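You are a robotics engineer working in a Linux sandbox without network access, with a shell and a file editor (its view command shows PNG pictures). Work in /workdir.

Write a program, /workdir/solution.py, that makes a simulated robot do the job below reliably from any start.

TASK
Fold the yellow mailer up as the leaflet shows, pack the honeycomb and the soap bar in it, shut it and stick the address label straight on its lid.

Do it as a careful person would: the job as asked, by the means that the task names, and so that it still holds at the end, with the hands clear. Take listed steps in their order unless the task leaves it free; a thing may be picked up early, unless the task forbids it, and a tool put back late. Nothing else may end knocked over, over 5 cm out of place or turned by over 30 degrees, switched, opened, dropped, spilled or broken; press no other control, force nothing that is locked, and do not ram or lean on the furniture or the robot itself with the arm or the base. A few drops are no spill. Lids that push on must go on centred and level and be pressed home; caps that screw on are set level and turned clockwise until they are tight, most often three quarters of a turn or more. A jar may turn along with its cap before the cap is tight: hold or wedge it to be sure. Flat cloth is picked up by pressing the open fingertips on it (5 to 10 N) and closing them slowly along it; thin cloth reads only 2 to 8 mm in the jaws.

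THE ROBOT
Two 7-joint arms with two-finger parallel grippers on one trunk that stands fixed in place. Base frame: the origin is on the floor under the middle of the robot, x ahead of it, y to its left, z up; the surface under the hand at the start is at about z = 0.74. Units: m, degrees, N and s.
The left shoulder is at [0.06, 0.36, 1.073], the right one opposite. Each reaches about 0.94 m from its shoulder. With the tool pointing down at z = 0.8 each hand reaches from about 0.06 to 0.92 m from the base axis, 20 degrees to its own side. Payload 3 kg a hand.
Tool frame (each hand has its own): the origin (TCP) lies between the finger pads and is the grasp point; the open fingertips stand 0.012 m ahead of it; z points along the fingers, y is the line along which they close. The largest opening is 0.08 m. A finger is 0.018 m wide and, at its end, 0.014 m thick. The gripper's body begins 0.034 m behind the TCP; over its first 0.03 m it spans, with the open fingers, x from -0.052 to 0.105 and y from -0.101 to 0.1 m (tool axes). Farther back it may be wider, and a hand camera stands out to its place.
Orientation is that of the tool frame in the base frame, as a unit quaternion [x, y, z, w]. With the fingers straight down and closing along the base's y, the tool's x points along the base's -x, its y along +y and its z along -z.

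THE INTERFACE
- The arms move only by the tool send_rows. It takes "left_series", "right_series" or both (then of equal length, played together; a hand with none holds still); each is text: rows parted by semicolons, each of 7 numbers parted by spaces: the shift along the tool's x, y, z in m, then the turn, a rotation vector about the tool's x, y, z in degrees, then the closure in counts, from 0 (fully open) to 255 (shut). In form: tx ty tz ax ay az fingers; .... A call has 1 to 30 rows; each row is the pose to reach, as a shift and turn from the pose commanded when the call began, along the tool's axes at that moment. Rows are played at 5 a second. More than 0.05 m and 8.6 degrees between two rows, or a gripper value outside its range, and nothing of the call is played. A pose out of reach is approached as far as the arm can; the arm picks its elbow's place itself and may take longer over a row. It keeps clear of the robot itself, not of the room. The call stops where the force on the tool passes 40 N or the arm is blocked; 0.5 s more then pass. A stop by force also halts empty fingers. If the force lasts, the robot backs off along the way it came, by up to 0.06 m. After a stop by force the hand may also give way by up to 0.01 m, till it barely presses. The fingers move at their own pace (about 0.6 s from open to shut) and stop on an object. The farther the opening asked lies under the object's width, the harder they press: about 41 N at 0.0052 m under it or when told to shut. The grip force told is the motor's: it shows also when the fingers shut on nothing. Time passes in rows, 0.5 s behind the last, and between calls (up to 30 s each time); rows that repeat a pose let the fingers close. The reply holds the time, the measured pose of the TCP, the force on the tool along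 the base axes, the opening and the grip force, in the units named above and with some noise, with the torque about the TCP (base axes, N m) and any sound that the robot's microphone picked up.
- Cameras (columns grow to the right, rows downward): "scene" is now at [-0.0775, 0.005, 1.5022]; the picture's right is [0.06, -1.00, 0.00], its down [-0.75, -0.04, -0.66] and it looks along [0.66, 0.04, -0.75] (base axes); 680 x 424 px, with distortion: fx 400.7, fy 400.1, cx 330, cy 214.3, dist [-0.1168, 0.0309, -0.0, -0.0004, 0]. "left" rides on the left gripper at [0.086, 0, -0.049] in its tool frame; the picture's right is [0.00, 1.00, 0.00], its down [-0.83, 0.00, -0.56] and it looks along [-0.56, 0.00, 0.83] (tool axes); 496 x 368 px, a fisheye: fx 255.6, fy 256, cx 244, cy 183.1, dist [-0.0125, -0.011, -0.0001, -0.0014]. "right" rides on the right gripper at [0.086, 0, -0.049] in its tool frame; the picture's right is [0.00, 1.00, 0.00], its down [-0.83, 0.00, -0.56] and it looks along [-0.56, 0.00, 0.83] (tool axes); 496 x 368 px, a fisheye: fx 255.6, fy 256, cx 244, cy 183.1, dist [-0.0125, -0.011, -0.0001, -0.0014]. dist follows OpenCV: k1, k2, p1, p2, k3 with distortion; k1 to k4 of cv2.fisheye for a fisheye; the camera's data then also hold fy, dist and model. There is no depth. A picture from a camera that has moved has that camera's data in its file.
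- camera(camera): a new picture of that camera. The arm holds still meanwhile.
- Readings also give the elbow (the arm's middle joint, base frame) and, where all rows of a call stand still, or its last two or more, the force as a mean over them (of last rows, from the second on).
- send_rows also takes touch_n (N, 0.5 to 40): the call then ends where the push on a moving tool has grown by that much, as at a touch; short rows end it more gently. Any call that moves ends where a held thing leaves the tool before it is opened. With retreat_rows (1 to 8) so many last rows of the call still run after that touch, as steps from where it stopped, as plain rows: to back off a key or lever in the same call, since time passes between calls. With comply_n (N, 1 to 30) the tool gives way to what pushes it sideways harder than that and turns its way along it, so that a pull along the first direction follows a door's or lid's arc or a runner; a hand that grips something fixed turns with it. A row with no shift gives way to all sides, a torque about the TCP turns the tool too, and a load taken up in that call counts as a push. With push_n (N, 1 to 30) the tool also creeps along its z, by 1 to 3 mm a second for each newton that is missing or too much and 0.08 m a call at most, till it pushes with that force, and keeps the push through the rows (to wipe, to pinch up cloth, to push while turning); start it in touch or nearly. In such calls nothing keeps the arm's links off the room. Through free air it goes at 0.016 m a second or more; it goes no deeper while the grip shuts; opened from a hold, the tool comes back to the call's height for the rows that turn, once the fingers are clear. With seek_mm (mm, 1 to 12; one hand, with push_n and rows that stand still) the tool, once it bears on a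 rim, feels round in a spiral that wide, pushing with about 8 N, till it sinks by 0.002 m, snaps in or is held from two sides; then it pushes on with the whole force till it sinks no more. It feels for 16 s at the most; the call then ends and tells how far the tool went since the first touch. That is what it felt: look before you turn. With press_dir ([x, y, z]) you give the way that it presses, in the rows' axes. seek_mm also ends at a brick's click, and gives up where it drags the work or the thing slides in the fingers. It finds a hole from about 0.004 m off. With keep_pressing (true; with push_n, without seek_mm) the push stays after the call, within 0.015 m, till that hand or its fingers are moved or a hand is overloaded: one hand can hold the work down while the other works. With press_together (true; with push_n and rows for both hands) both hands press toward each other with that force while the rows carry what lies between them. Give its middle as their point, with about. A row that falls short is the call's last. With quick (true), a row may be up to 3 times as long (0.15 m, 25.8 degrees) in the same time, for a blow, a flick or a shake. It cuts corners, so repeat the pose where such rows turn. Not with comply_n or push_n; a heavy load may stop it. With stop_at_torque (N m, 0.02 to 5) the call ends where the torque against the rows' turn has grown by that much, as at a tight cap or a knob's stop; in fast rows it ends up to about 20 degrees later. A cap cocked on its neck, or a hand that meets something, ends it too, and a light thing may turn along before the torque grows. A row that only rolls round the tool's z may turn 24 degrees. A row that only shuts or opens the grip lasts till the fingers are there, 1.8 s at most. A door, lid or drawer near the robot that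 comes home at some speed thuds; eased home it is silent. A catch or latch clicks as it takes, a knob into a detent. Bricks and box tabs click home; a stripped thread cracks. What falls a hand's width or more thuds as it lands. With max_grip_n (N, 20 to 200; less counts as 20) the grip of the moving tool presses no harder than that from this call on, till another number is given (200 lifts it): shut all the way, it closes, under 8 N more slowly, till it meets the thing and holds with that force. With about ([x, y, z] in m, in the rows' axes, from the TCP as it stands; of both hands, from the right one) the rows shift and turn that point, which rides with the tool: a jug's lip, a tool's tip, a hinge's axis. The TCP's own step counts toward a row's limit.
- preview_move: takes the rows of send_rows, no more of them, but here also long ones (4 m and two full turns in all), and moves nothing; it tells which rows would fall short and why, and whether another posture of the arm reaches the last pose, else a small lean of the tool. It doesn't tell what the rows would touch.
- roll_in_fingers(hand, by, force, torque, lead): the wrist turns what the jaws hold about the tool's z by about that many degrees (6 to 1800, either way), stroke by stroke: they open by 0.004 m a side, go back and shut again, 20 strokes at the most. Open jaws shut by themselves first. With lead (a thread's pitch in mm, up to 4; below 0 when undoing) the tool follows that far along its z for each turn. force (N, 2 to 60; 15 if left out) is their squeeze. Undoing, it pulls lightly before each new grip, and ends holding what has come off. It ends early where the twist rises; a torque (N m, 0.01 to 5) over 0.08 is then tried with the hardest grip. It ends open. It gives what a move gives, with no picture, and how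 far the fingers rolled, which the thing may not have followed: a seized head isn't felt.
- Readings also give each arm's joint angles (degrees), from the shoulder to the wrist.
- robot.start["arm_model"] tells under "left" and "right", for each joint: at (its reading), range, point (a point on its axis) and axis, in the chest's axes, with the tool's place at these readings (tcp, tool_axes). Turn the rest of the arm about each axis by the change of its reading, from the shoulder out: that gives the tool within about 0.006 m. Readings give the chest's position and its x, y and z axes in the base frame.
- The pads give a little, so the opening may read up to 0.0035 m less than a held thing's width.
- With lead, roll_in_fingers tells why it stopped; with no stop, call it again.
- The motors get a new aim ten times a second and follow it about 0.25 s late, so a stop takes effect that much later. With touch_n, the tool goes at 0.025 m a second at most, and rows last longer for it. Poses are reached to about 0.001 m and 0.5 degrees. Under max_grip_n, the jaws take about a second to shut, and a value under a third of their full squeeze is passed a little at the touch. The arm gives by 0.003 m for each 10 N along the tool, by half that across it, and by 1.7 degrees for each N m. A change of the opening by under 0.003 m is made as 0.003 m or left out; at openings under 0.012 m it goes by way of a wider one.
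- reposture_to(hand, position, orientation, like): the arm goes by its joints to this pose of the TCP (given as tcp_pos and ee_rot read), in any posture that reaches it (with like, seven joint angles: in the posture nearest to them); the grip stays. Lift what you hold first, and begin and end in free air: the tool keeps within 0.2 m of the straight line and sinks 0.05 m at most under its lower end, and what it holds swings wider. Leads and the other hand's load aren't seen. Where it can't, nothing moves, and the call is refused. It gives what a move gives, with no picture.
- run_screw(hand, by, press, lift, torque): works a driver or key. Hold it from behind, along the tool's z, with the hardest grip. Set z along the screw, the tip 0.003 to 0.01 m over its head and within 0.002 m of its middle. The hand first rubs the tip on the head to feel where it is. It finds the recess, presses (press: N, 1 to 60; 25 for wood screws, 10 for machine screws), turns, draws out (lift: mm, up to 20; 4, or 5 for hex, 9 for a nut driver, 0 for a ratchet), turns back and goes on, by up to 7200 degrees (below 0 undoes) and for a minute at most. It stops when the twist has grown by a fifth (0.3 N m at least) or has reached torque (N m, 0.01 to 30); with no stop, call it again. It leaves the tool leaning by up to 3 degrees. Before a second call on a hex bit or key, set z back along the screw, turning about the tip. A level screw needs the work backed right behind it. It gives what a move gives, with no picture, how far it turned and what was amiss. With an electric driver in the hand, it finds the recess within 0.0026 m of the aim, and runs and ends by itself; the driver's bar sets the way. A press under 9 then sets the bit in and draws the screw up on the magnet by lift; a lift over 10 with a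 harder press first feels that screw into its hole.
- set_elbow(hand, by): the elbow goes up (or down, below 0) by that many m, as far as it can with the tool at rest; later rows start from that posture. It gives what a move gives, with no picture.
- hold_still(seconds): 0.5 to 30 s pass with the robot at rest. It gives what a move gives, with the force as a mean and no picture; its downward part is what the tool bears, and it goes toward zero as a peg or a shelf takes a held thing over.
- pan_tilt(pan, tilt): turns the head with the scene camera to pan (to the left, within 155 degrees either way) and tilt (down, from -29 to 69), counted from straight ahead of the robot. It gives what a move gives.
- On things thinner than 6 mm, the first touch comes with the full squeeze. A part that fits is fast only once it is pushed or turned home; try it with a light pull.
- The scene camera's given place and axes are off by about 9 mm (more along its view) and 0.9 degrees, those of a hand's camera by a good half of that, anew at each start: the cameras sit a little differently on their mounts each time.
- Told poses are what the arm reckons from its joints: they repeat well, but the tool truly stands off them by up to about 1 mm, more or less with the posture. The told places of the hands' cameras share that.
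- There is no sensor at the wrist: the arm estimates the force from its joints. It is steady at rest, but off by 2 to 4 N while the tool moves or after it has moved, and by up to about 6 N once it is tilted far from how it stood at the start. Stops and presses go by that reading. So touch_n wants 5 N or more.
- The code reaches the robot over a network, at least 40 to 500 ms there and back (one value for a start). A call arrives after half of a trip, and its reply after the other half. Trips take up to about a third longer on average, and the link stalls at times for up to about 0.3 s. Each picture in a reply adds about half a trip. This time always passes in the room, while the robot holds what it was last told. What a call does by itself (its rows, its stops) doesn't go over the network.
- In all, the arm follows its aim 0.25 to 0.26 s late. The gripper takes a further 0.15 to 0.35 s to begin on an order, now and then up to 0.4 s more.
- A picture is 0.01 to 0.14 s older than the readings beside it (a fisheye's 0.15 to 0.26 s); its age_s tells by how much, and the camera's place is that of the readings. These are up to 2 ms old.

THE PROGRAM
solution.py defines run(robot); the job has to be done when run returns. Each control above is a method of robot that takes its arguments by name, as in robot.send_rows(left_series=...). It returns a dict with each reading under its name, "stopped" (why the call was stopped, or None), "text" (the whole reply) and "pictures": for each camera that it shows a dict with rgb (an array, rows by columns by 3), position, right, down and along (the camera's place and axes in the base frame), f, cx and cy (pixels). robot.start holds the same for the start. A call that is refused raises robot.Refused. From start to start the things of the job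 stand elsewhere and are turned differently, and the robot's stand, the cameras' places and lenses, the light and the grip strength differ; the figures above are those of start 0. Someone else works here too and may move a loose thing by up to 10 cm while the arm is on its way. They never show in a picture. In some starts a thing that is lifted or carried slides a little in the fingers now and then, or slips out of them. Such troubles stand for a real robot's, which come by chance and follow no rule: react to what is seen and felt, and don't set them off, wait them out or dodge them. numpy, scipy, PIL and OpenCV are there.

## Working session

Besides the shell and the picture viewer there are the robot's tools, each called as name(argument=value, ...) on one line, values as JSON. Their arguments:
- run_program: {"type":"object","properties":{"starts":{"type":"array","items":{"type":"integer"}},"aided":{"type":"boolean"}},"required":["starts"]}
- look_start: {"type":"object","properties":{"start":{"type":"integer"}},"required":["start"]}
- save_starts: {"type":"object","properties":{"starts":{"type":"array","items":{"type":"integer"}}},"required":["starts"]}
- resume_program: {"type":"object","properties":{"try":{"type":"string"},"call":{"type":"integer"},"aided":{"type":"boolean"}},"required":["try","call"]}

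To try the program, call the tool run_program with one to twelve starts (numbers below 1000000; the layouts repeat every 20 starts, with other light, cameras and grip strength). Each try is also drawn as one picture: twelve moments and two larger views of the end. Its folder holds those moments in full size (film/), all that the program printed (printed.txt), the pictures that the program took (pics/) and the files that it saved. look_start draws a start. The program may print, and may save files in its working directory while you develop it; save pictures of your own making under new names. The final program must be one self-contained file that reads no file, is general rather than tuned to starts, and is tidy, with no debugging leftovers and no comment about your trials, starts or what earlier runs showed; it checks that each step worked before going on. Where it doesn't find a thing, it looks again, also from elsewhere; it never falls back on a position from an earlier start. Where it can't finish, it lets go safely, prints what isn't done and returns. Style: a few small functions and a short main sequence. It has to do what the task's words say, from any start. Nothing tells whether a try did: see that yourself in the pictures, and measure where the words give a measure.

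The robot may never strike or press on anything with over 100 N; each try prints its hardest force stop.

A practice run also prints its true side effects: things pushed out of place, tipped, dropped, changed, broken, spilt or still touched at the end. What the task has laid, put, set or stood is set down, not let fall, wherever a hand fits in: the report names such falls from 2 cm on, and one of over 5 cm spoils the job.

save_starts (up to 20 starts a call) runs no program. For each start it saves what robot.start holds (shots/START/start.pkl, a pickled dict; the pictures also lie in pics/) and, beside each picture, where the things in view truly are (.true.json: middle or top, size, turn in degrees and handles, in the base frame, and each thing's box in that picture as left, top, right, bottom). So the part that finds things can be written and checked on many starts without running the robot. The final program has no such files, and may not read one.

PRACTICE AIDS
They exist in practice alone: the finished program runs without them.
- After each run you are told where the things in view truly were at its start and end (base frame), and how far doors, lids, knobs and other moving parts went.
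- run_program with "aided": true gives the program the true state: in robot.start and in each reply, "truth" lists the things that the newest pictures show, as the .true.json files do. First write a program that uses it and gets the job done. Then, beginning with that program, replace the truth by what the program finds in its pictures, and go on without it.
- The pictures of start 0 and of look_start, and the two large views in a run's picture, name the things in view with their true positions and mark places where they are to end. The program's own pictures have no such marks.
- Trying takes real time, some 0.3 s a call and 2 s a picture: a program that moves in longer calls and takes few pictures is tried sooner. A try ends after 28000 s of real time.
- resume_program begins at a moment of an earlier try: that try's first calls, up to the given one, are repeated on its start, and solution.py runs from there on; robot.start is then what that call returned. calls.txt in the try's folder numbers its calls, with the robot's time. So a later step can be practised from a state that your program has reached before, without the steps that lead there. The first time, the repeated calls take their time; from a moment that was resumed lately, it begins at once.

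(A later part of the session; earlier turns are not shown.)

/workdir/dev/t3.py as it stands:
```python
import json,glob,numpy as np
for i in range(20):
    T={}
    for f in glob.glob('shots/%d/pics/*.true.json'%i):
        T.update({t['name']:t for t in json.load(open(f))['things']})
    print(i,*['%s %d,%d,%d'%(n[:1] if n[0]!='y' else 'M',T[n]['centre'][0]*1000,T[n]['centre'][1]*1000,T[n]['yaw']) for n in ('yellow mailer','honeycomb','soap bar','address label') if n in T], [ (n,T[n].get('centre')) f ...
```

```bash
cd /workdir && cat src/h_lid.py src/i_label.py src/m_main.py src/z_debug.py dev/build.py dev/x1.py dev/lg.sh
```

```text
# ---------------------------------------------------------------- packing and shutting

TRAY = {'front': 90, 'back': 88, 'lid': -12, **{f'{side} {panel}': 90 for side in ('left', 'right') for panel in SIDE_PANELS if panel != 'wing'}}
PLACES = {'honeycomb': (-25, 22), 'soap bar': (29, 25.5)}  # u, and how low the fingertips get
HINGE = np.array([0, 62.5, 64])
# The open hand that shuts the lid: the lid's slope, how far along it the rear fingertip lies, the jaws' slope and gap.
LID_WAY = [(112, 108, 105, 80), (95, 108, 102, 80), (75, 100, 102, 80), (50, 90, 102, 80), (50, 90, 103, 59), (46, 90, 89, 51),
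           (42, 90, 78, 43.5), (36, 90, 66, 36), (28, 90, 58, 36), (21, 90, 52, 37), (20, 92, 75, 44), (17, 92, 85, 60),
           (10, 92, 90, 70), (4, 92, 90, 70), (0, 92, 90, 70), (-1.5, 92, 90, 70)]


def pack(rig, name):
    arm, (u, depth) = rig.left, PLACES[name]

    def carrier(u, v, w):
        return tip((-u, v, w), leaning(-90))
    look(rig, TRAY, ['lid'])
    rest(rig)
    good = look_for_goods(rig).get(name)
    need(good, f'the {name} is not in sight')
    good, lean = pick(rig, name, good)
    arm.go(good_grip(arm, good, name, lean, 28), carrier(-230, -20, 40), step=20)
    need_unmoved(rig, TRAY)
    arm.go(carrier(-200, -20, 88), carrier(u, -20, 88), carrier(u, 5, 88), step=20)
    arm.go(carrier(u, 5, depth + 4), touch_n=12)
    release_good(arm, carrier(u, 5, depth))
    arm.go(carrier(u, -20, 130), carrier(-200, -20, 130))


def tuck_grip(u, lean, slope=98, bend=0, press=0, gap=None):
    """Jaws on the tuck flap, which is bent forward from a lid at slope."""
    return Pose(HINGE + u * U + (120 - press) * rising(slope) + 40 * rising(slope - bend), astride(slope - bend, lean), gap)


def hold_tuck(arm, u, lean):
    """Grips the tuck flap from above and presses the mailer on the table with it."""
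    above = tuck_grip(u, lean, gap=80).moved(0, 8, 60)
    arm.go(above.moved(130, -30), above)
    arm.set_elbow()
    arm.go(tuck_grip(u, lean), step=15)
    for gap in (60, 42, 30, 17, 8):
        arm.jaws(gap, 1)
    arm.jaws(0)
    need_card(arm, 'tuck flap')
    arm.go(tuck_grip(u, lean, press=2))


def fold_wings(rig):
    look(rig, TRAY, ['lid'])
    hold_tuck(rig.left, 35, 15)
    fold_flap(rig.right, 'wing')
    rig.left.jaws(48)
    rig.left.go(rig.left.here.moved(0, 7, 50), rig.left.here.moved(170, -23, 50))
    hold_tuck(rig.right, 10, 10)
    fold_flap(rig.left, 'wing')


def lid_hand(lid, along, slope, gap):
    return tip(HINGE + along * rising(lid) + 1.5 * rising(lid + 90), astride(slope), gap, (0, -gap / 2, 12))


def shut_lid(rig):
    """The left hand presses on the rim; the right creases the tuck flap, steers it in and presses the lid down."""
    left, right = rig.arms

    def bend_tuck(start, end):
        right.go(*[tuck_grip(10, 10, np.interp(bend, (0, 65, 120), (98, 105, 130)), bend, 1) for bend in span(start, end, 10)], step=10)
    left.go(tip((152, 0, 130), leaning(0, 40)), tip((92, 0, 72), leaning(0, 40)), step=20)
    left.set_elbow()
    need(left.feel(tip((92, 0, 52), leaning(0, 40)), 3.5), 'the rim is not under the fingertip')
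    right.low_elbow = False
    bend_tuck(0, 120)
    rig.wait(6)
    bend_tuck(120, 70)
    right.jaws(33)
    right.go(right.here.moved(*45 * rising(35)))
    right.low_elbow = True
    right.go(right.here.moved(w=90), lid_hand(*LID_WAY[0]).moved(0, -10, 70))
    right.set_elbow()
    for row in LID_WAY:
        right.go(*[lid_hand(*row)] * 3, step=12 if row[3] == 80 else 4, harmless=('short by', 'left the tool'))
        need(row[0] < 8 or length(right.lag) < 5, 'the lid is caught on its way down')
    rig.wait(5)
    right.go(lid_hand(20, 92, 90, 70), step=5)
    left.go(left.here.back(60), step=15)


# ---------------------------------------------------------------- the label

ON_LID = Pose((14, 2, 65))
LABEL_POSTURE = [-20, 40, 40, 150, -90, 90, -100]


def label_grip(slope=45, gap=None, out=20):
    """Jaws on the label's near left corner, in the label's frame."""
    return tip((-35, -16.7, 0) + out * rising(slope), turn(U, 90 - slope) @ leaning(180, 10), gap)


def stick_label(rig):
    arm, holder = rig.right, rig.left
    look(rig, {**TRAY, 'lid': 91, 'tuck': 90, 'left wing': 90, 'right wing': 90})
    rest(rig)
    label, lid = look_for_label(rig), rig.box * ON_LID

    def go(frame, *poses, **options):
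        arm.go(*[arm.local(frame * pose) for pose in poses], **options)
    need(arm.swing_to(arm.local(label * label_grip().moved(0, -30, 130)), LABEL_POSTURE), 'the label is out of reach')
    label, share = find_label(rig.view(arm.name, label.p, 170, LABEL_HEIGHT))
    go(label, label_grip(gap=26).moved(0, -33, -14), label_grip().moved(0, -20, -14), step=20)
    go(label, label_grip().moved(0, -3, -14), label_grip(), step=6)
    arm.jaws(0, 5)
    go(label, *map(label_grip, span(45, 90, 5)), *[label_grip(90).moved(w=8)] * 2, step=4)
    need(arm.lag[2] > -3, 'the label does not come off its feeder')
    go(label, label_grip(80).moved(0, 10, 40), label_grip(80).moved(0, 30, 110), step=15)
    go(lid, label_grip(80).moved(0, 56, 110), label_grip(80).moved(0, 56, 75), step=20)
    go(lid, *[label_grip(45 + angle * 35 / 81).moved(*66.7 * (V + rising(angle))) for angle in span(86, 0, 5)], step=6)
    holder.go(*[holder.local(lid * tip(spot, leaning(120, 35), 0)) for spot in ((-155, 83, 80), (-5, 33, 60), (-5, 33, 12))], step=25)
    holder.feel(holder.here.moved(w=-22), 3.5)
    arm.jaws(12)
    go(lid, label_grip(out=45), step=3)
    go(lid, label_grip().moved(0, -60, 100))
    rest(rig, arm)
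    for u, v in ((0, 0), (-35, 0), (-35, -35), (0, -35), (35, -35), (35, 0), (35, 35), (0, 35), (-35, 35)):
        spot = holder.at(lid, tip((-u, v, 0), leaning()))
        holder.go(holder.here.moved(w=20), spot.moved(w=20), spot.moved(w=5), step=15)
        holder.go(*[spot.moved(w=-3)] * 2, step=2)
    rest(rig)


# ---------------------------------------------------------------- the job

def steps():
    return [('find the things', survey),
            ('make room', lambda rig: persist(rig, park_goods)),
            ('lift the front wall', take_front_wall),
            ('fold the front and back walls', fold_walls),
            ('fold the left ears', left_ears),
            ('prop the walls', prop_walls),
            ('close the left side', close_left_side),
            ('fold the last ear', right_ear),
            ('close the right side', close_right_side),
            ('pack the honeycomb', lambda rig: persist(rig, pack, 'honeycomb')),
            ('pack the soap bar', lambda rig: persist(rig, pack, 'soap bar')),
            ('fold the wings', fold_wings),
            ('shut the lid', shut_lid),
            ('stick the label on', stick_label)]


def run(robot):
    rig, todo = Rig(robot), steps()
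    try:
        while todo:
            todo[0][1](rig)
            todo.pop(0)
    except (Trouble, robot.Refused) as trouble:
        print(f'Stopped: {trouble}. Not done:', ', '.join(name for name, _ in todo))
        let_go(rig)


# ---------------------------------------------------------------- dev only
import pickle, base64, sys, traceback, time
SHORT={'front wall':'F','back wall':'B','left front ear':'lfe','right front ear':'rfe','left back ear':'lbe','right back ear':'rbe','left outer wall':'Lo','left wall top':'Lt','left inner wall':'Li','right outer wall':'Ro','right wall top':'Rt','right inner wall':'Ri','lid':'lid','left lid wing':'lw','right lid wing':'rw','tuck flap':'tuck'}
D={'rig':None,'n':0,'log':None,'prev':{}}
def log(*a):
    if D['log'] is None: D['log']=open('log.txt','w')
    print(*a,file=D['log'],flush=True)
def ints(x,k=0): return ','.join('%.*f'%(k,v) for v in x)
def where():
    skip={'call','where','send','go','jaws','wait','picture','view','run','_run','persist','step','<listcomp>','<dictcomp>','feel','wrapped','set_elbow','play','rise'}
    return '<'.join(['%s:%d'%(f.name,f.lineno) for f in traceback.extract_stack()[::-1] if f.name not in skip|{'<lambda>','swing_to','slide','press_rim'} and 'solution' in f.filename][:1])
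class Spy:
    def __init__(s,r):
        s._r=r; s.start=dict(r.start); s.Refused=r.Refused
        s.start.setdefault('arm_model',{'left':{'point':[[.06,.36,0]]},'right':{'point':[[.06,-.36,0]]}})
    def __getattr__(s,name):
        def call(**kw):
            flush(); D['n']+=1
            try: r=getattr(s._r,name)(**kw)
            except s._r.Refused as e: log(D['n'],name,where(),'REFUSED',e); raise
            D['pending']=(D['n'],name,where(),r)
            if name!='send_rows': flush()
            return r
        return call
def flush():
    if not D.get('pending'): return
    n,name,wh,r=D.pop('pending'); rig=D['rig']; s='%d %s %s'%(n,{'send_rows':'','hold_still':'wait'}.get(name,name),wh)
    if 'left_tcp_pos' in r and name!='hold_still':
        keep=rig.reply; rig.reply=r
        for a in rig.arms:
            q=a.reading('joint angles'); lim=np.minimum(q-[-164,-99,-164,6,-164,-33,-209],[164,99,164,174,164,179,119]-q)
            if name=='send_rows' and not r['stopped'] and np.abs(a.lag-D['prev'].get(a,0)).max()>1.6: s+=' %slag(%s)'%(a.name[0],ints(a.lag)); D['prev'][a]=a.lag
            if lim.min()<3 or q[5]<8 or a.name+' hand out of reach' in r.get('text',''): s+=' %sq(%s)'%(a.name[0],ints(q))
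            if abs(a.opening-D['prev'].get(a.name,0))>1.5: s+=' %so=%.1f'%(a.name[0],a.opening); D['prev'][a.name]=a.opening
        rig.reply=keep
    T={t['name']:t for t in r.get('truth',[])}; D.setdefault('T',{}).update(T); D['now']=T
    for k,v in SHORT.items():
        t=T.get('yellow mailer '+k)
        if t and abs(t['now']-D['prev'].get(v,0))>1.9: s+=' %s=%.0f'%(v,t['now']); D['prev'][v]=t['now']
    m=T.get('yellow mailer')
    if m:
        e=np.r_[rig.box.inverse().points(np.array(m['centre'])*1000),wrap(m['yaw']-rig.box.yaw),m['tilt']]
        if np.abs(e-D['prev'].get('e',0)).max()>1.5: s+=' box(%s)'%ints(e); D['prev']['e']=e
    for k in ('honeycomb','soap bar','address label','label feeder'):
        t=T.get(k)
        if t:
            c=np.r_[np.array(t['centre'])*1000,t['yaw'],t['tilt']]
            if np.abs(c-D['prev'].setdefault(k,c)).max()>2.5:
                D['prev'][k]=c; B=on_table(m['centre'][0]*1000,m['centre'][1]*1000,m['yaw']) if m else rig.box
                s+=' %s(%s)'%(k[:5],ints([*B.inverse().points(c[:3]),wrap(c[3]-B.yaw),c[4]]))
    ex=[l for l in r.get('text','').split('\n') if l and not l.startswith(('t:','left_','right_','chest','head','left joints allow','right joints allow','stops so far','picture'))]
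    if ex and name not in('camera','preview_move'): s+=' ! '+' / '.join(ex)[:260]
    log(s)
def wrap_fn(owner,name,after):
    f=getattr(owner,name) if owner else globals()[name]
    def wrapped(*a,**k):
        try: r=f(*a,**k)
        except Trouble as e:
            flush()
            if not getattr(e,'seen',0): e.seen=1; log('TROUBLE',e,where())
            raise
        after(r,*a); return r
    setattr(owner,name,wrapped) if owner else globals().update({name:wrapped})
wrap_fn(Rig,'__init__',lambda r,rig,robot:(D.update(rig=rig),restore(rig)))
wrap_fn(Rig,'send',lambda r,*a:flush())
wrap_fn(None,'need',lambda *a:None)
def err(name,P):
    t=D.get('T',{}).get(name)
    return '' if not t else 'err %s %.1f'%(ints(P.p[:2]-np.array(t['centre'][:2])*1000,1),wrap(P.yaw-t['yaw'],180))
wrap_fn(None,'sight',lambda r,rig,cams,*a:log('  sight',len(cams),ints([*r[0].p[:2],r[0].yaw],1),err('yellow mailer',r[0]),ints(r[1]),'share %.2f'%D['share']))
wrap_fn(None,'locate',lambda r,*a:D.update(share=r[1]))
wrap_fn(None,'find_good',lambda r,v,name,*a:log('  good',name,r and (ints([*r[0].p[:2],r[0].yaw]),err(name,r[0]),round(r[1],2))))
wrap_fn(None,'find_label',lambda r,*a:log('  label',ints([*r[0].p[:2],r[0].yaw]),err('address label',r[0]),round(r[1],2)))
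wrap_fn(None,'measure_table',lambda r,rig:log('  table',rig.edge,rig.left_end,round(rig.feeder_side)))
def plain(x):
    if isinstance(x,Pose): return ('P',x.p.tolist(),x.R.tolist(),None if x.gap is None else float(x.gap))
    if isinstance(x,dict): return {k:plain(v) for k,v in x.items()}
    return x.tolist() if hasattr(x,'tolist') else x
def unplain(x):
    if isinstance(x,tuple) and x[:1]==('P',): return Pose(x[1],np.array(x[2]),x[3])
    return {k:unplain(v) for k,v in x.items()} if isinstance(x,dict) else x
def dump(rig): return plain({'rig':{k:v for k,v in vars(rig).items() if k not in('robot','reply','arms','left','right')},'aims':{a.name:a.aim for a in rig.arms}})
def restore(rig):
    if STATE:
        D['n'],s=min(((n,unplain(s)) for n,s in STATE),key=lambda x:sum(a.aim.distance(x[1]['aims'][a.name]) for a in rig.arms)); vars(rig).update(s['rig'])
        for a in rig.arms: a.low_elbow=True
        for a in rig.arms: a.aim=s['aims'][a.name]
_steps=steps
def steps():
    def mk(i,f):
        def step(rig):
            log('STEP',i,D['n'],'t%.0f'%rig.reply['t'],'real%.0f'%(time.time()-T0)); open('states.txt','a').write(repr((i,D['n'],dump(rig)))+'\n')
            if i>LAST: raise SystemExit
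            try: f(rig)
            except Trouble as e:
                print('step',i,'call',D['n'],e)
                if HALT: raise SystemExit
                raise
        return step
    return [(n,mk(i,f)) for i,(n,f) in enumerate(_steps()+[('end',lambda rig:None)]) if i>=FIRST]
_run=run; T0=time.time()
def run(robot):
    try: _run(Spy(robot))
    except SystemExit: pass
"""build.py [final] | [last=N] [run=NNN_startK first=I] [halt=0] [extra=file]"""
import sys,glob
A=dict(a.split('=') for a in sys.argv[1:] if '=' in a)
s=''.join(open(f).read() for f in sorted(glob.glob('/workdir/src/[a-m]_*.py')))
if 'final' not in sys.argv:
    first,call,state=0,0,None
    if 'run' in A:
        first=int(A['first']); state=[]
        for d in [glob.glob('/workdir/runs/'+r)[0] for r in A['run'].split(',')]:
            x=[x for x in map(eval,open(d+'/states.txt')) if x[0]==first][0]; print(d,'call',x[1]); state.append(x[1:])
    if 'extra' in A: s+='\n\n'+open(A['extra']).read()
    s+='\nFIRST,LAST,CALL,HALT,STATE=%r\n'%((first,int(A.get('last',99)),call,int(A.get('halt',1)),state),)+open('/workdir/src/z_debug.py').read()
open('/workdir/solution.py','w').write(s); compile(s,'solution.py','exec')
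def fine(rig,arm,tag):
    flush(); T=D['T']; n=arm.name; g=lambda k:T.get('yellow mailer '+k,{'now':-1})['now']
    m=arm.local(arm.measured())
    log('   %s tip(%s) lag(%s) o%.1f F(%s) | o%.1f t%.1f i%.1f sum%.1f F%.1f B%.1f fe%.1f be%.1f h%.1f clicks%d'%(tag,ints(m.points((0,0,12)),1),ints(arm.lag,1),arm.opening,ints(arm.reading('contact_force')),g(n+' outer wall'),g(n+' wall top'),g(n+' inner wall'),g(n+' wall top')+g(n+' inner wall'),g('front wall'),g('back wall'),g(n+' front ear'),g(n+' back ear'),T['yellow mailer']['centre'][2]*1000,rig.clicks))
def exp(rig):
    arm=rig.left; arm.aim=arm.measured().jaws(22); loose={'harmless': ('short by', 'left the tool')}; rig.clicks=0
    for c in ('scene','right','left'): rig.robot.camera(camera=c)
    def go(tag,*p,**k): arm.go(*p,**loose,**k); fine(rig,arm,tag)
    go('up',pinch(26,22),pinch(26),step=3)
    go('10',*[pinch(26,10)]*5)
    go('w19',*[pinch(19)]*3)
    grip=rig.right.here
    for a in (2,4,5,6,7,8):
        rig.right.go(*[hinged(np.array([0,-61.5,1.5]),U,a)*grip]*3,**loose); fine(rig,arm,'F-%d'%a)
    for w in (17,15,13): go('w%d'%w,*[pinch(w)]*3)
    go('o20',*[pinch(13,20)]*4)
    for w in (16,20,24): go('w%d'%w,*[pinch(w)]*3)
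def steps(): return [('x',None)]*FIRST+[('exp',exp)]
#!/bin/bash
# lg.sh RUN [from call] [to call]: informative lines of a log
awk -v a=${2:-0} -v b=${3:-99999} '{ if ($1 ~ /^[0-9]+$/) n=$1; if (n>=a && n<=b) print }' /workdir/runs/$1*/log.txt | sed -E 's/<[a-z_:0-9<>]*//; s/ set_elbow/ e/; s/ \(the readings.*//; s/; the commanded.*//; s/out of reach, approached as far as the arm can/OOR/' | { [ -n "$NOQ" ] && sed -E 's/ [lr]q\([^)]*\)//g' || cat; } | grep -Ev '^[0-9]+ +(wait|camera|e)? *[a-z_:<0-9]* *$' | cut -c1-${W:-170}
```

```bash
cd /workdir && cat src/b_sight.py; python3 dev/t3.py 2>&1 | tail -30
```

```text
# ---------------------------------------------------------------- shapes

def slab(outline, top, foot=0):
    return np.array([(u, v, w) for w in (foot, top) for u, v in outline], float)


def oblong(u0, u1, v0, v1):
    return [(u0, v0), (u1, v0), (u1, v1), (u0, v1)]


def block(size):
    return [slab(oblong(-size[0] / 2, size[0] / 2, -size[1] / 2, size[1] / 2), size[2])]


# panel: the panel it hangs on, a point and the direction of its crease, its outline when flat
PANELS = {
    'base': (None, (0, 0), U, oblong(-88.5, 88.5, -61.5, 61.5)),
    'front': ('base', (0, -61.5), -U, oblong(-85, 85, -123.5, -61.5)),
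    'back': ('base', (0, 61.5), U, oblong(-85, 85, 61.5, 124)),
    'lid': ('back', (0, 124), U, oblong(-77, 77, 124, 244)),
    'tuck': ('lid', (0, 244), U, [(-72, 244), (72, 244), (72, 287), (60, 299), (-60, 299), (-72, 287)]),
}
SIDE_PANELS = {
    'front ear': ('front', 85, [(85, -65), (142, -65), (142, -105), (117, -119), (85, -120)]),
    'back ear': ('back', 85, [(85, 65), (142, 65), (142, 106), (117, 120), (85, 121)]),
    'wing': ('lid', 77, [(77, 126), (100, 137), (118, 157), (131, 178), (131, 218), (77, 236)]),
    'outer wall': ('base', 88.5, oblong(88.5, 151.5, -62.5, 62.5)),
    'rim': ('{} outer wall', 151.5, oblong(151.5, 158.5, -59, 59)),
    'inner wall': ('{} rim', 158.5, oblong(158.5, 218, -57.5, 57.5)),
}
for _name, _side in (('left', -1), ('right', 1)):
    PANELS.update({f'{_name} {panel}': (parent.format(_name), (_side * u, 0), -_side * V, np.multiply(outline, (_side, 1)))
                   for panel, (parent, u, outline) in SIDE_PANELS.items()})
GOODS = {'honeycomb': (88, 55, 21), 'soap bar': (70, 45, 18)}
FEEDER = oblong(-60, 60, -50, 92)  # seen from above, about the middle of its label
LABEL_HEIGHT, TOP_THICKNESS = 75, 33


def panel_poses(folds):
    """How each panel has moved from where it lies in the flat blank, given the angles of the creases."""
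    poses = {None: Pose()}
    for name, (parent, crease, axis, _) in PANELS.items():
        poses[name] = poses[parent] * hinged(np.array([*crease, 1.5]), axis, folds.get(name, 0))
    return poses


def mailer(folds):
    """The corners of each panel of the mailer."""
    poses = panel_poses(folds)
    return [poses[name].points(slab(panel[3], 3)) for name, panel in PANELS.items()]


# ---------------------------------------------------------------- sight

def pixels(picture, rays):
    """Where rays, in the camera's axes, fall in its picture."""
    k, ahead = picture['dist'], np.maximum(rays[..., 2], 1)
    aside = np.hypot(rays[..., 0], rays[..., 1]) + 1e-9
    if picture['model'] == 'fisheye':
        r, terms = np.arctan2(aside, ahead), k[:4]
    else:
        r, terms = aside / ahead, (k[0], k[1], k[4])
    scale = r * np.polyval([*terms[::-1], 1], np.minimum(r * r, 2)) / aside
    return ((picture['f'] * scale * rays[..., 0] + picture['cx']).astype(np.float32),
            (picture['fy'] * scale * rays[..., 1] + picture['cy']).astype(np.float32))


def distance_to(mask):
    return cv2.distanceTransform(np.uint8(~mask), cv2.DIST_L2, cv2.DIST_MASK_PRECISE)


def grown(mask, by):
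    return distance_to(mask) <= by


def shrunk(mask, by):
    return ~grown(~mask, by)


def opened(mask, by):
    return grown(shrunk(mask, by), by)


def closed(mask, by):
    return shrunk(grown(mask, by), by)


class View:
    """A picture laid on a level plane as a map of 1 mm cells, with its cells sorted by colour."""

    def __init__(self, picture, mount, middle, reach, height=0):
        axes = np.column_stack([picture[axis] for axis in ('right', 'down', 'along')])
        self.eye, self.level = Pose(1000 * np.array(picture['position']), axes) * mount, TABLE + height
        self.corner = np.round(middle[:2]) - reach
        self.x, self.y = np.meshgrid(*(start + np.arange(2 * reach) for start in self.corner))
        rays = self.eye.inverse().points(np.dstack([self.x, self.y, np.full_like(self.x, self.level)]))
        rgb = cv2.remap(cv2.GaussianBlur(np.float32(picture['rgb']), (0, 0), 0.6), *pixels(picture, rays), cv2.INTER_LINEAR)
        rgb = np.where(rgb.min(2, keepdims=True) > 0, rgb, 0) + 8
        self.sort(rgb)

    def sort(self, rgb):
        """Colours are taken relative to the table top, the bluest large area in sight."""
        lit = rgb[::4, ::4][rgb[::4, ::4, 1] > 45]
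        need(len(lit) > 100, 'the table is out of sight')
        blueness = np.log(lit[:, 2] / lit[:, 0])
        r, g, b = np.moveaxis(rgb / np.median(lit[blueness > np.percentile(blueness, 95) - 0.12], 0), 2, 0)
        warm, red, warmth = np.log(r / b), np.log(r / g), np.maximum(r, g) - b
        yellow = shrunk((warm > 1.15) & (red < 0.53) & (red > 0.2) & (g > 0.35), 2)
        self.card = grown(yellow, 9) & (warmth > cv2.dilate(warmth * yellow, np.ones((19, 19))) / 2)
        self.table = (warm < 0.14) & (red < 0.09) & (g > 0.35) & (g < 1.45)
        self.green = (red < -0.02) & (warm - red > 0.25)
        self.orange = (red > 0.44) & (red > 0.24 + 0.15 * warm) & (g > 0.4)
        self.warm = (warmth > 0.27) | self.green
        self.white = (warm > 0.25) & (warm < 0.7) & (r > 1.4)
        self.dark = (warm < 0.45) & (r < 1.1)

    def cells(self, points, mount=Pose()):
        """Where points show on the map, if the camera sits off by mount."""
        rays = (self.eye * mount.inverse() * self.eye.inverse()).points(points) - self.eye.p
        return self.eye.p[:2] + rays[:, :2] * (self.level - self.eye.p[2]) / rays[:, 2:] - self.corner

    def shadow(self, solids, mount=Pose()):
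        """The cells that convex solids cover."""
        mask = np.zeros(self.x.shape, np.uint8)
        for solid in solids:
            cv2.fillConvexPoly(mask, cv2.convexHull(np.int32(np.round(self.cells(solid, mount)))), 1)
        return mask > 0


def read(image, cells, outside=0):
    return ndimage.map_coordinates(image, cells.T[::-1], order=1, cval=outside)


class Outline:
    """The border between a thing's cells and its background in a view."""

    def __init__(self, view, thing, background):
        self.view, self.thing, self.background = view, thing, background
        self.offset = cv2.GaussianBlur(distance_to(thing) - distance_to(~thing), (0, 0), 1)
        self.doubt = distance_to(thing) + distance_to(background)

    def search(self, solids, guess, turns):
        """The pose (x, y, yaw) at which solids cover the most of the thing, and the share that fits."""
        field = cv2.resize(np.float32(self.thing) - self.background, None, fx=0.25, fy=0.25, interpolation=cv2.INTER_AREA)
        best = (-np.inf, None)
        for yaw in guess[2] + np.array(turns):
            shadow = self.view.shadow([on_table(*guess[:2], yaw).points(solid) for solid in solids])
            shape = np.float32(shadow) * 2 - (distance_to(shadow) < 10)
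            shape = cv2.resize(shape, field.shape, interpolation=cv2.INTER_AREA)
            left, top, width, height = cv2.boundingRect(np.uint8(shape != 0))
            score = cv2.filter2D(field, -1, shape[top:top + height, left:left + width], borderType=cv2.BORDER_CONSTANT)
            _, peak, _, cell = cv2.minMaxLoc(score / np.abs(shape).sum())
            shift = 4 * (np.array(cell) - (left + width // 2, top + height // 2))
            best = max(best, (peak, (*(guess[:2] + shift), yaw)))
        return np.array(best[1]), best[0]

    def errors(self, solids, mount, slack):
        """A function that tells how far points of the solids' silhouette lie off the border."""
        cells, shadow = self.view.cells(np.vstack(solids), mount), np.float32(self.view.shadow(solids, mount))
        picks, first = [], 0
        for solid in solids:
            ring = first + cv2.convexHull(np.float32(cells[first:first + len(solid)]), returnPoints=False).ravel()
            picks += [(i, j, t) for i, j in zip(ring, np.roll(ring, -1))
                      for t in np.arange(4, length(cells[j] - cells[i]) - 4, 4) / length(cells[j] - cells[i])]
            first += len(solid)
        i, j, t = (np.array(column) for column in zip(*picks))
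        spots, along = cells[i] + t[:, None] * (cells[j] - cells[i]), cells[j] - cells[i]
        outward = along[:, ::-1] * (1, -1) / np.linalg.norm(along, axis=1, keepdims=True)
        keep = (read(shadow, spots + 3 * outward) + read(shadow, spots + 8 * outward) == 0) & (
            read(self.doubt, spots, 999) < slack)
        i, j, t = i[keep], j[keep], t[keep, None]

        def errors(solids, mount):
            cells = self.view.cells(np.vstack(solids), mount)
            return read(self.offset, cells[i] + t * (cells[j] - cells[i]))
        return errors


def fit(outlines, model, start, spread):
    """Fits model(values), which gives solids and a camera mount for each outline, to the outlines.

    Returns the values and the errors that are left in each outline."""
    values = start = np.array(start, float)
    for slack in (40, 22, 13):
        solids, mounts = model(values)
        gauges = [outline.errors(solids, mount, slack) for outline, mount in zip(outlines, mounts)]

        def errors(values):
            solids, mounts = model(values)
            return [gauge(solids, mount) for gauge, mount in zip(gauges, mounts)]

        def slopes(values):
            return np.column_stack([(misfit(values + d) - misfit(values - d)) / (2 * d.sum()) for d in np.diag(spread) / 100])

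        def misfit(values):
            return np.concatenate([*errors(values), 2 * (values - start) / spread])
        values = least_squares(misfit, values, slopes, loss='cauchy', f_scale=(slack / 12) ** 2, x_scale=spread, max_nfev=12).x
    return values, errors(values)


def locate(outlines, shape, guess, turns, loose=()):
    """Finds shape(*loose values) near guess. Returns (x, y, yaw, *loose values) and the share that fits."""
    def model(values):
        return [on_table(*values[:3]).points(solid) for solid in shape(*values[3:])], [Pose()] * len(outlines)
    rough, share = outlines[0].search(shape(*loose), np.array(guess, float), turns)
    values, _ = fit(outlines, model, [*rough, *loose], [30, 30, 10] + [30] * len(loose))
    return values, share


def camera_mounts(views, middle):
    """How each camera sits off its told place, from (camera, view) pairs that show the flat blank."""
    names, blank = sorted({name for name, _ in views}), mailer({})
    outlines = [Outline(view, view.card, view.table) for _, view in views]
    seen = [locate([outline], lambda: blank, (*middle, 0), range(0, 360, 10))[0] for outline in outlines]
    start = np.array([seen[0]] + [seen[0] * 0] * 2 * len(names))
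    for (name, view), place in zip(views, seen):
        if name == 'scene':
            start[1 + 2 * names.index(name)] = view.eye.R.T @ (*(seen[0] - place)[:2], 0)

    def mounts(values):
        return {name: Pose(v[:3], turn(v[3:])) for name, v in zip(names, values[3:].reshape(-1, 6))}

    def model(values):
        return [on_table(*values[:3]).points(solid) for solid in blank], [mounts(values)[name] for name, _ in views]
    spread = [50, 50, 10] + sum(([8] * 3 + [1.5] * 3 if name == 'scene' else [4] * 3 + [0.5] * 3 for name in names), [])
    values, errors = fit(outlines, model, start.ravel(), spread)
    return mounts(values), values, errors


def find_good(view, name, edge, left_end):
    """The pose of the honeycomb or the soap bar on the table and the share that fits, or None."""
    card = grown(shrunk(view.card, 12), 16)
    free = ~card & (view.x > edge) & (view.x < edge + 520) & (view.y < left_end)
    green = opened(view.green & free, 2)
    if name == 'soap bar':
        blobs, _ = ndimage.label(opened(closed((view.white | green) & free, 4), 12))
        mark = np.float32((blobs > 0) & (np.bincount(blobs.ravel())[blobs] < 5500)) / 2 + green
    else:
        mark = np.float32(opened(view.orange & free, 2) & ~grown(green, 25))
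    density = cv2.blur(mark, (41, 41))
    if density.max() < 0.2:
        return None
    row, column = np.unravel_index(density.argmax(), density.shape)
    near = np.hypot(view.x - view.x[row, column], view.y - view.y[row, column]) < (60 if name == 'soap bar' else 85)
    thing = ndimage.binary_fill_holes(closed(view.warm & free & near, 3))
    outline = Outline(view, thing, view.table | card)
    place, share = locate([outline], lambda: block(GOODS[name]), (view.x[row, column], view.y[row, column], 0), range(0, 180, 10))
    return (on_table(*place[:2], wrap(place[2] + 60, 180) - 60), share) if share > 0.55 else None


def find_label(view):
    """The pose of the label's middle on a view's plane, its v pointing away from the robot, or None."""
    paper = ndimage.binary_fill_holes(closed(view.white, 3))
    sheet = [slab(oblong(-50, 50, -50, 50), view.level - TABLE, view.level - TABLE - 0.1)]
    place, share = locate([Outline(view, paper, (view.dark | view.table | view.card) & ~paper)], lambda: sheet, (view.x.mean(), view.y.mean(), -90), range(-45, 45, 6))
    return on_table(*place[:2], wrap(place[2] + 90, 90) - 90, view.level - TABLE), share


0 M 515,30,-97 h 651,300,115 s 652,439,99 a 500,-268,-104 []
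1 M 741,43,73 h 585,310,-69 s 689,407,11 a 682,-403,-54 []
2 M 698,131,135 h 689,368,147 s 819,354,134 a 599,-350,-78 [('label feeder', [0.631, -0.343, 0.777])]
3 M 463,6,155 h 333,350,-176 s 503,334,92 a 457,-348,-68 [('label feeder', [0.488, -0.335, 0.777])]
4 M 387,111,-99 h 476,368,85 s 551,244,-99 a 507,-296,-73 [('label feeder', [0.538, -0.286, 0.777])]
5 M 534,-58,-136 h 755,262,-26 s 651,218,66 a 639,-449,-69 [('label feeder', [0.67, -0.437, 0.777])]
6 M 392,85,-111 h 376,402,-145 s 630,426,-105 a 326,-258,-63 []
7 M 574,-31,-53 h 418,189,9 s 430,292,153 a 557,-382,-109 [('label feeder', [0.588, -0.393, 0.777])]
8 M 436,30,4 h 359,374,87 s 613,251,-25 a 349,-254,-120 [('label feeder', [0.378, -0.271, 0.777])]
9 M 506,64,-55 h 423,467,50 s 630,487,77 a 436,-268,-119 [('label feeder', [0.465, -0.284, 0.777])]
10 M 437,51,-116 h 453,411,119 s 674,251,-31 a 512,-283,-69 [('label feeder', [0.543, -0.271, 0.777])]
11 M 507,92,-42 h 316,401,178 s 449,346,-120 a 332,-375,-108 []
12 M 579,99,-150 h 410,276,-122 s 628,353,44 a 474,-296,-65 [('label feeder', [0.504, -0.282, 0.777])]
13 M 736,-34,78 h 812,340,-55 s 553,220,-135 a 493,-393,-73 [('label feeder', [0.524, -0.383, 0.777])]
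14 M 630,47,92 h 510,216,-154 s 847,173,-131 a 473,-295,-98 [('label feeder', [0.506, -0.299, 0.777])]
15 M 547,21,46 h 574,313,70 s 447,342,77 a 531,-333,-59 [('label feeder', [0.56, -0.316, 0.777])]
16 M 399,-82,-111 h 327,207,-165 s 456,338,55 a 454,-393,-84 [('label feeder', [0.487, -0.389, 0.777])]
17 M 504,-29,38 h 569,301,-143 s 764,279,89 a 499,-347,-58 [('label feeder', [0.527, -0.329, 0.777])]
18 M 451,48,-178 h 433,370,-77 s 575,395,-177 a 498,-377,-100 []
19 M 478,-92,5 h 428,278,30 s 546,263,-146 a 481,-283,-129 [('label feeder', [0.507, -0.304, 0.777])]
```

```bash
cd /workdir && python3 dev/build.py run=084_start0 first=13; ls runs | tail -5; nproc; free -g
```

```text
/workdir/runs/084_start0 call 540
080_start0
081_start0
082_start0
083_start0
084_start0
2
               total        used        free      shared  buff/cache   available
Mem:               3           0           3           0           0           3
Swap:              0           0           0
```

resume_program(try="084_start0", call=540, aided=true)

```text
start 0: the program ran to its end; ended at 1050 s after 65 calls; force stops 1, the hardest at 45 N; side effects: none; picture: runs/085_start0/film.png
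truly, at the start (base frame, m): yellow mailer middle [0.515, 0.03, 0.741], turned -97.0 degrees; honeycomb middle [0.651, 0.3, 0.75], turned 115.0 degrees; yellow mailer inside top [0.519, 0.029, 0.743], turned -97.0 degrees; soap bar middle [0.652, 0.439, 0.749], turned 99.0 degrees; address label middle [0.5, -0.268, 0.815], turned -104.0 degrees; yellow mailer left inner wall middle [0.539, 0.218, 0.741], turned to 0.0 degrees (shut 90.0, open 0.0); yellow mailer left wall top middle [0.535, 0.184, 0.741], turned to 0.0 degrees (shut 90.0, open 0.0); yellow mailer left outer wall middle [0.53, 0.149, 0.741], turned to 0.0 degrees (shut 90.0, open 0.0); yellow mailer right front ear middle [0.409, -0.069, 0.741], turned to -0.0 degrees (shut 90.0, open 0.0); yellow mailer left front ear middle [0.438, 0.153, 0.741], turned to -0.0 degrees (shut 90.0, open 0.0); yellow mailer right outer wall middle [0.499, -0.089, 0.741], turned to 0.0 degrees (shut 90.0, open 0.0); yellow mailer front wall middle [0.423, 0.042, 0.741], turned to 0.0 degrees (shut 90.0, open 0.0); yellow mailer left back ear middle [0.62, 0.13, 0.741], turned to 0.0 degrees (shut 90.0, open 0.0); yellow mailer right wall top middle [0.494, -0.124, 0.741], turned to 0.0 degrees (shut 90.0, open 0.0); yellow mailer right inner wall middle [0.49, -0.158, 0.741], turned to 0.0 degrees (shut 90.0, open 0.0); yellow mailer right back ear middle [0.591, -0.093, 0.741], turned to 0.0 degrees (shut 90.0, open 0.0)
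truly, at the end (base frame, m): yellow mailer middle [0.463, 0.083, 0.741], turned -85.0 degrees; honeycomb middle [0.476, 0.111, 0.753], turned -175.0 degrees; address label middle [0.484, 0.073, 0.835], turned -84.0 degrees; label feeder middle [0.532, -0.276, 0.777], turned -104.0 degrees
truly, parts that move: yellow mailer left inner wall turns from 90 (shut) to 0 (open) degrees: 0 at the start, 0 to 111.3 on the way, 90.3 at the end; yellow mailer left wall top turns from 90 (shut) to 0 (open) degrees: 0 at the start, 0 to 89.7 on the way, 89.1 at the end; yellow mailer left outer wall turns from 90 (shut) to 0 (open) degrees: 0 at the start, -0.1 to 90.4 on the way, 89.6 at the end; yellow mailer right front ear turns from 90 (shut) to 0 (open) degrees: -0 at the start, -3.5 to 153 on the way, 89.5 at the end; yellow mailer left front ear turns from 90 (shut) to 0 (open) degrees: -0 at the start, -0 to 90 on the way, 89.6 at the end; yellow mailer right outer wall turns from 90 (shut) to 0 (open) degrees: 0 at the start, 0 to 90.4 on the way, 89.6 at the end; yellow mailer front wall turns from 90 (shut) to 0 (open) degrees: 0 at the start, 0 to 92.3 on the way, 90.6 at the end; yellow mailer left back ear turns from 90 (shut) to 0 (open) degrees: 0 at the start, 0 to 92 on the way, 89.5 at the end
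```

```bash
cd /workdir; NOQ=1 dev/lg.sh 085_start0 540; cat runs/085_start0/printed.txt
```

```text
541  look:657 llag(-1,0,8) rlag(-3,-10,41) ro=69.9 F=91 B=89 lfe=90 lbe=90 Lo=90 Lt=89 Li=90 Rt=89 lid=27 lw=95 tuck=55 box(2,-52,1,1,0)
543  look:659 rlag(-4,-11,50) rbe=90
545 camera sight:647 rw=93
549 camera sight:647 Ro=90
  sight 3 509.4,86.6,-88.9 err 0.4,-0.4 0.1  share 0.72
550  rest:567 box(-0,-0,1,-0,0)
551  rest:568 llag(-1,-2,8) rlag(-3,-16,26)
  label 499,-267,-104 err -1.0,0.9 0.3 0.93
554 reposture_to stick_label:1131
  label 502,-270,-104 err 2.3,-1.9 0.1 0.96
557  stick_label:1133 rlag(0,-0,0) ro=25.4
558  stick_label:1134 addre(356,-15,82,-15,0)
559  stick_label:1135 ro=0.2 addre(357,-15,87,-15,0)
560  stick_label:1136 addre(358,-15,90,-15,0)
561  stick_label:1136 rlag(-0,-2,-0)
562  stick_label:1136 rlag(0,-0,-0) addre(360,-12,96,-15,11)
563  stick_label:1138 addre(358,2,166,-16,84)
564  stick_label:1139 addre(12,46,122,0,74)
565  stick_label:1140 lid=64 box(0,-6,1,1,0) honey(-25,15,13,-90,0) soap (29,25,12,-90,0) addre(12,16,96,1,28)
566  stick_label:1140 rlag(-1,-1,5) lid=86 addre(12,11,80,1,3)
568  stick_label:1141 llag(-0,0,8) tuck=52
570  stick_label:1143 ro=11.8 box(-1,-8,1,2,0)
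571  stick_label:1144 rlag(-0,-1,1) lid=80 tuck=55 box(-1,-14,1,3,0) honey(-26,15,13,-90,0) soap (30,24,12,-90,0) addre(12,11,80,1,8)
572  stick_label:1145 lid=54 addre(11,20,95,1,35)
586  stick_label:1149 lid=78 box(0,-16,1,3,0) addre(12,11,76,0,11)
587  stick_label:1150 lid=85 addre(12,10,70,0,4)
588  stick_label:1149 lid=77 soap (29,24,12,-90,0) addre(12,11,76,1,12)
589  stick_label:1150 lid=85 addre(12,9,69,1,4)
590  stick_label:1149 lid=78 box(-1,-44,1,4,0) honey(-26,15,13,-90,0) soap (30,25,12,-90,0) addre(12,11,75,1,10)
591  stick_label:1150 lid=85 addre(12,10,69,1,4)
592  stick_label:1149 lid=79 box(1,-45,1,5,0) addre(12,11,75,0,10)
593  stick_label:1150 lid=86 addre(12,10,69,0,3)
594  stick_label:1149 lid=79 box(3,-45,1,5,0) honey(-26,16,13,-90,0) soap (30,25,12,-90,0) addre(11,11,75,0,10)
595  stick_label:1150 lid=86 addre(11,10,69,1,3)
596  stick_label:1149 lid=67 addre(12,14,85,0,21)
597  stick_label:1150 lid=81 addre(11,11,73,0,8)
598  stick_label:1149 lid=54 addre(12,20,95,1,35)
605  rest:568 llag(-1,-2,8)
STEP 14 605 t1050 real1476
```

View /workdir/runs/085_start0/film.png

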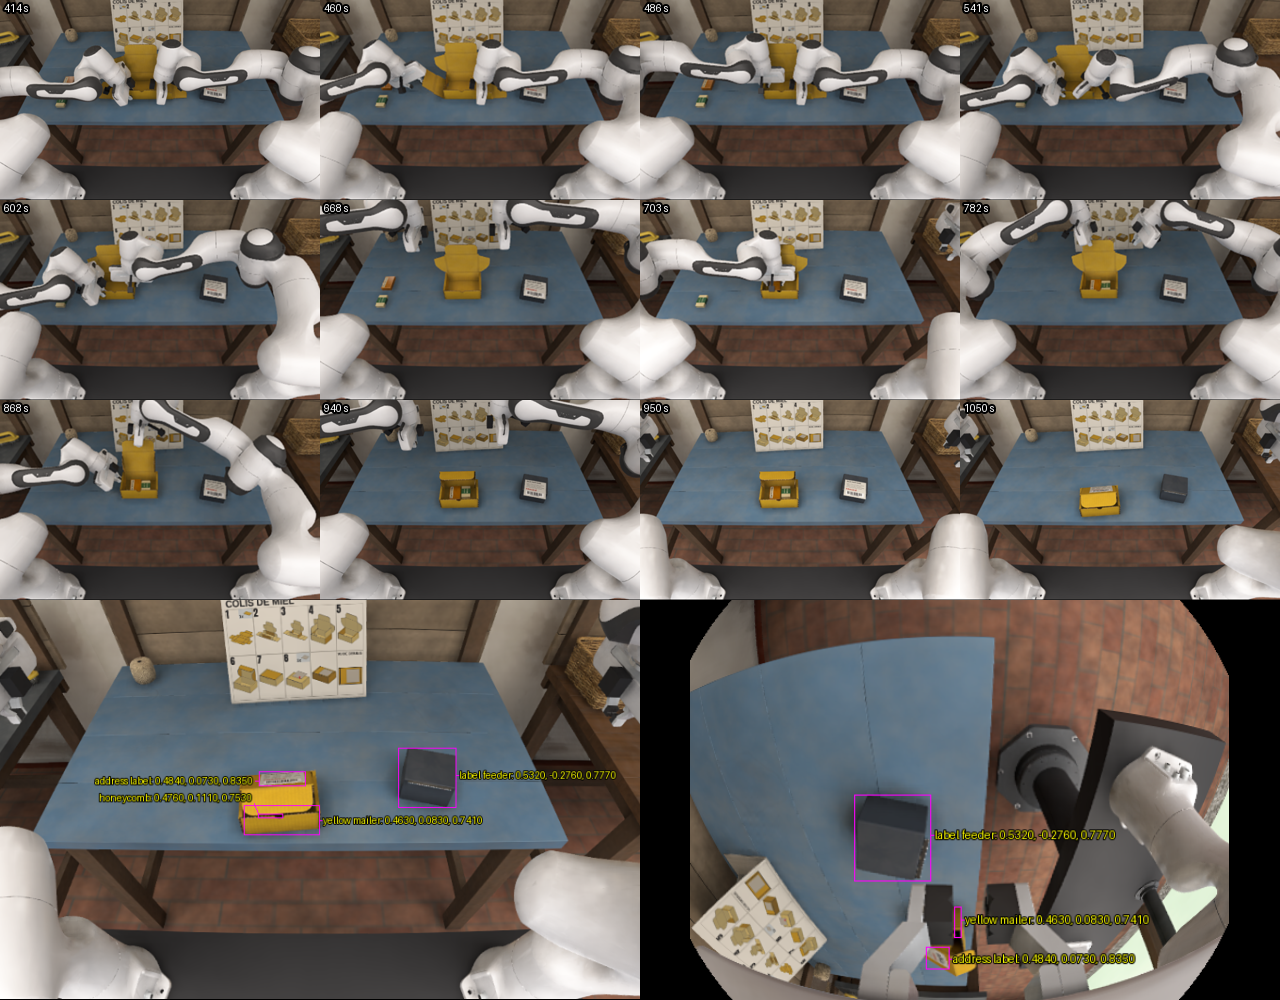

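```bash
cd /workdir && W=220 dev/lg.sh 084_start0 501 541; tail -5 runs/084_start0/calls.txt | cut -c1-400; sed -n 539,546p runs/085_start0/calls.txt | cut -c1-400; ls runs/085_start0/pics runs/085_start0/film; sed -n 1,8p runs/085_start0/log.txt | cut -c1-400
```

```text
501 e fold_flap:879 rq(-7,96,110,71,-91,102,-25)
STEP 12 501 t860 real1332
502  shut_lid:1092 rq(-7,96,110,71,-91,102,-25)
503 e shut_lid:1092 rq(-7,96,110,71,-91,102,-25) honey(-25,7,14,-90,0)
504  shut_lid:1094 rq(-7,96,110,71,-91,102,-25)
505  shut_lid:1094 rq(-7,96,110,71,-91,102,-25)
506  shut_lid:1094 rq(-7,96,110,71,-91,101,-25)
507  shut_lid:1094 rq(-7,96,110,71,-91,102,-25)
508  shut_lid:1094 rq(-7,96,110,71,-91,102,-25)
509  shut_lid:1094 llag(0,-1,2) rq(-7,96,110,71,-91,101,-25)
510 e shut_lid:1094 rq(-7,96,110,71,-91,101,-25)
511  shut_lid:1094 llag(-0,-1,4) rq(-7,96,110,71,-91,101,-25)
512  bend_tuck:1091 tuck=45 box(-1,5,1,0,0)
513  bend_tuck:1091 rq(-12,65,62,109,-162,72,33) B=90 lid=-38 tuck=120
515  bend_tuck:1091 lid=-18 tuck=70
516  shut_lid:1099 ro=32.8
517  shut_lid:1100 rlag(-2,-1,-1)
518  shut_lid:1102 rlag(-3,-1,-1) ro=80.0
520 e shut_lid:1103 rq(10,98,129,55,-107,124,-28) ! right hand OOR: row 1
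521  shut_lid:1105 rq(5,99,116,56,-99,114,-28)
522  shut_lid:1105 rq(-2,98,110,71,-93,111,-21) lid=-5
523  shut_lid:1105 lid=15
524  shut_lid:1105 lid=40
525  shut_lid:1105 ro=59.0 box(0,3,1,-1,0) honey(-25,7,13,-90,0)
526  shut_lid:1105 rlag(-1,-0,-0) ro=51.0 lid=44 tuck=84
527  shut_lid:1105 ro=42.6 lid=48 tuck=100
528  shut_lid:1105 ro=36.3 lid=54 tuck=111
529  shut_lid:1105 lid=62
530  shut_lid:1105 lid=70
531  shut_lid:1105 ro=43.9 tuck=103
532  shut_lid:1105 ro=59.8 lid=73
533  shut_lid:1105 ro=69.9 lid=80 tuck=98
534  shut_lid:1105 lid=85 tuck=94
535  shut_lid:1105 lid=90 tuck=90
539  shut_lid:1109 llag(-0,-1,-1)
STEP 13 540 t933 real1477
536 922.6 s send_rows
537 928.2 s hold_still
538 930.3 s send_rows
539 932.0 s send_rows
540 933.1 s set_elbow
539 932.2 s send_rows
540 933.4 s set_elbow
541 934.8 s send_rows
542 936.1 s set_elbow
543 938.7 s send_rows
544 939.9 s hold_still
545 940.0 s camera
546 941.3 s hold_still
runs/085_start0/film:
00_414s.png
01_460s.png
02_486s.png
03_541s.png
04_602s.png
05_668s.png
06_703s.png
07_782s.png
08_868s.png
09_940s.png
10_950s.png
11_1050s.png

runs/085_start0/pics:
604_scene.json
604_scene.png
606_left.json
606_left.png
608_right.json
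608_right.png
612_scene.json
612_scene.png
615_right.json
615_right.png
STEP 13 540 t933 real1256
541  look:657 llag(-1,0,8) rlag(-3,-10,41) ro=69.9 F=91 B=89 lfe=90 lbe=90 Lo=90 Lt=89 Li=90 Rt=89 lid=27 lw=95 tuck=55 box(2,-52,1,1,0)
542 set_elbow look:657 lq(-79,97,96,130,-66,69,-42)
543  look:659 rlag(-4,-11,50) rbe=90
544 wait sight:647
545 camera sight:647 rw=93
546 wait sight:647
547 camera sight:647
```

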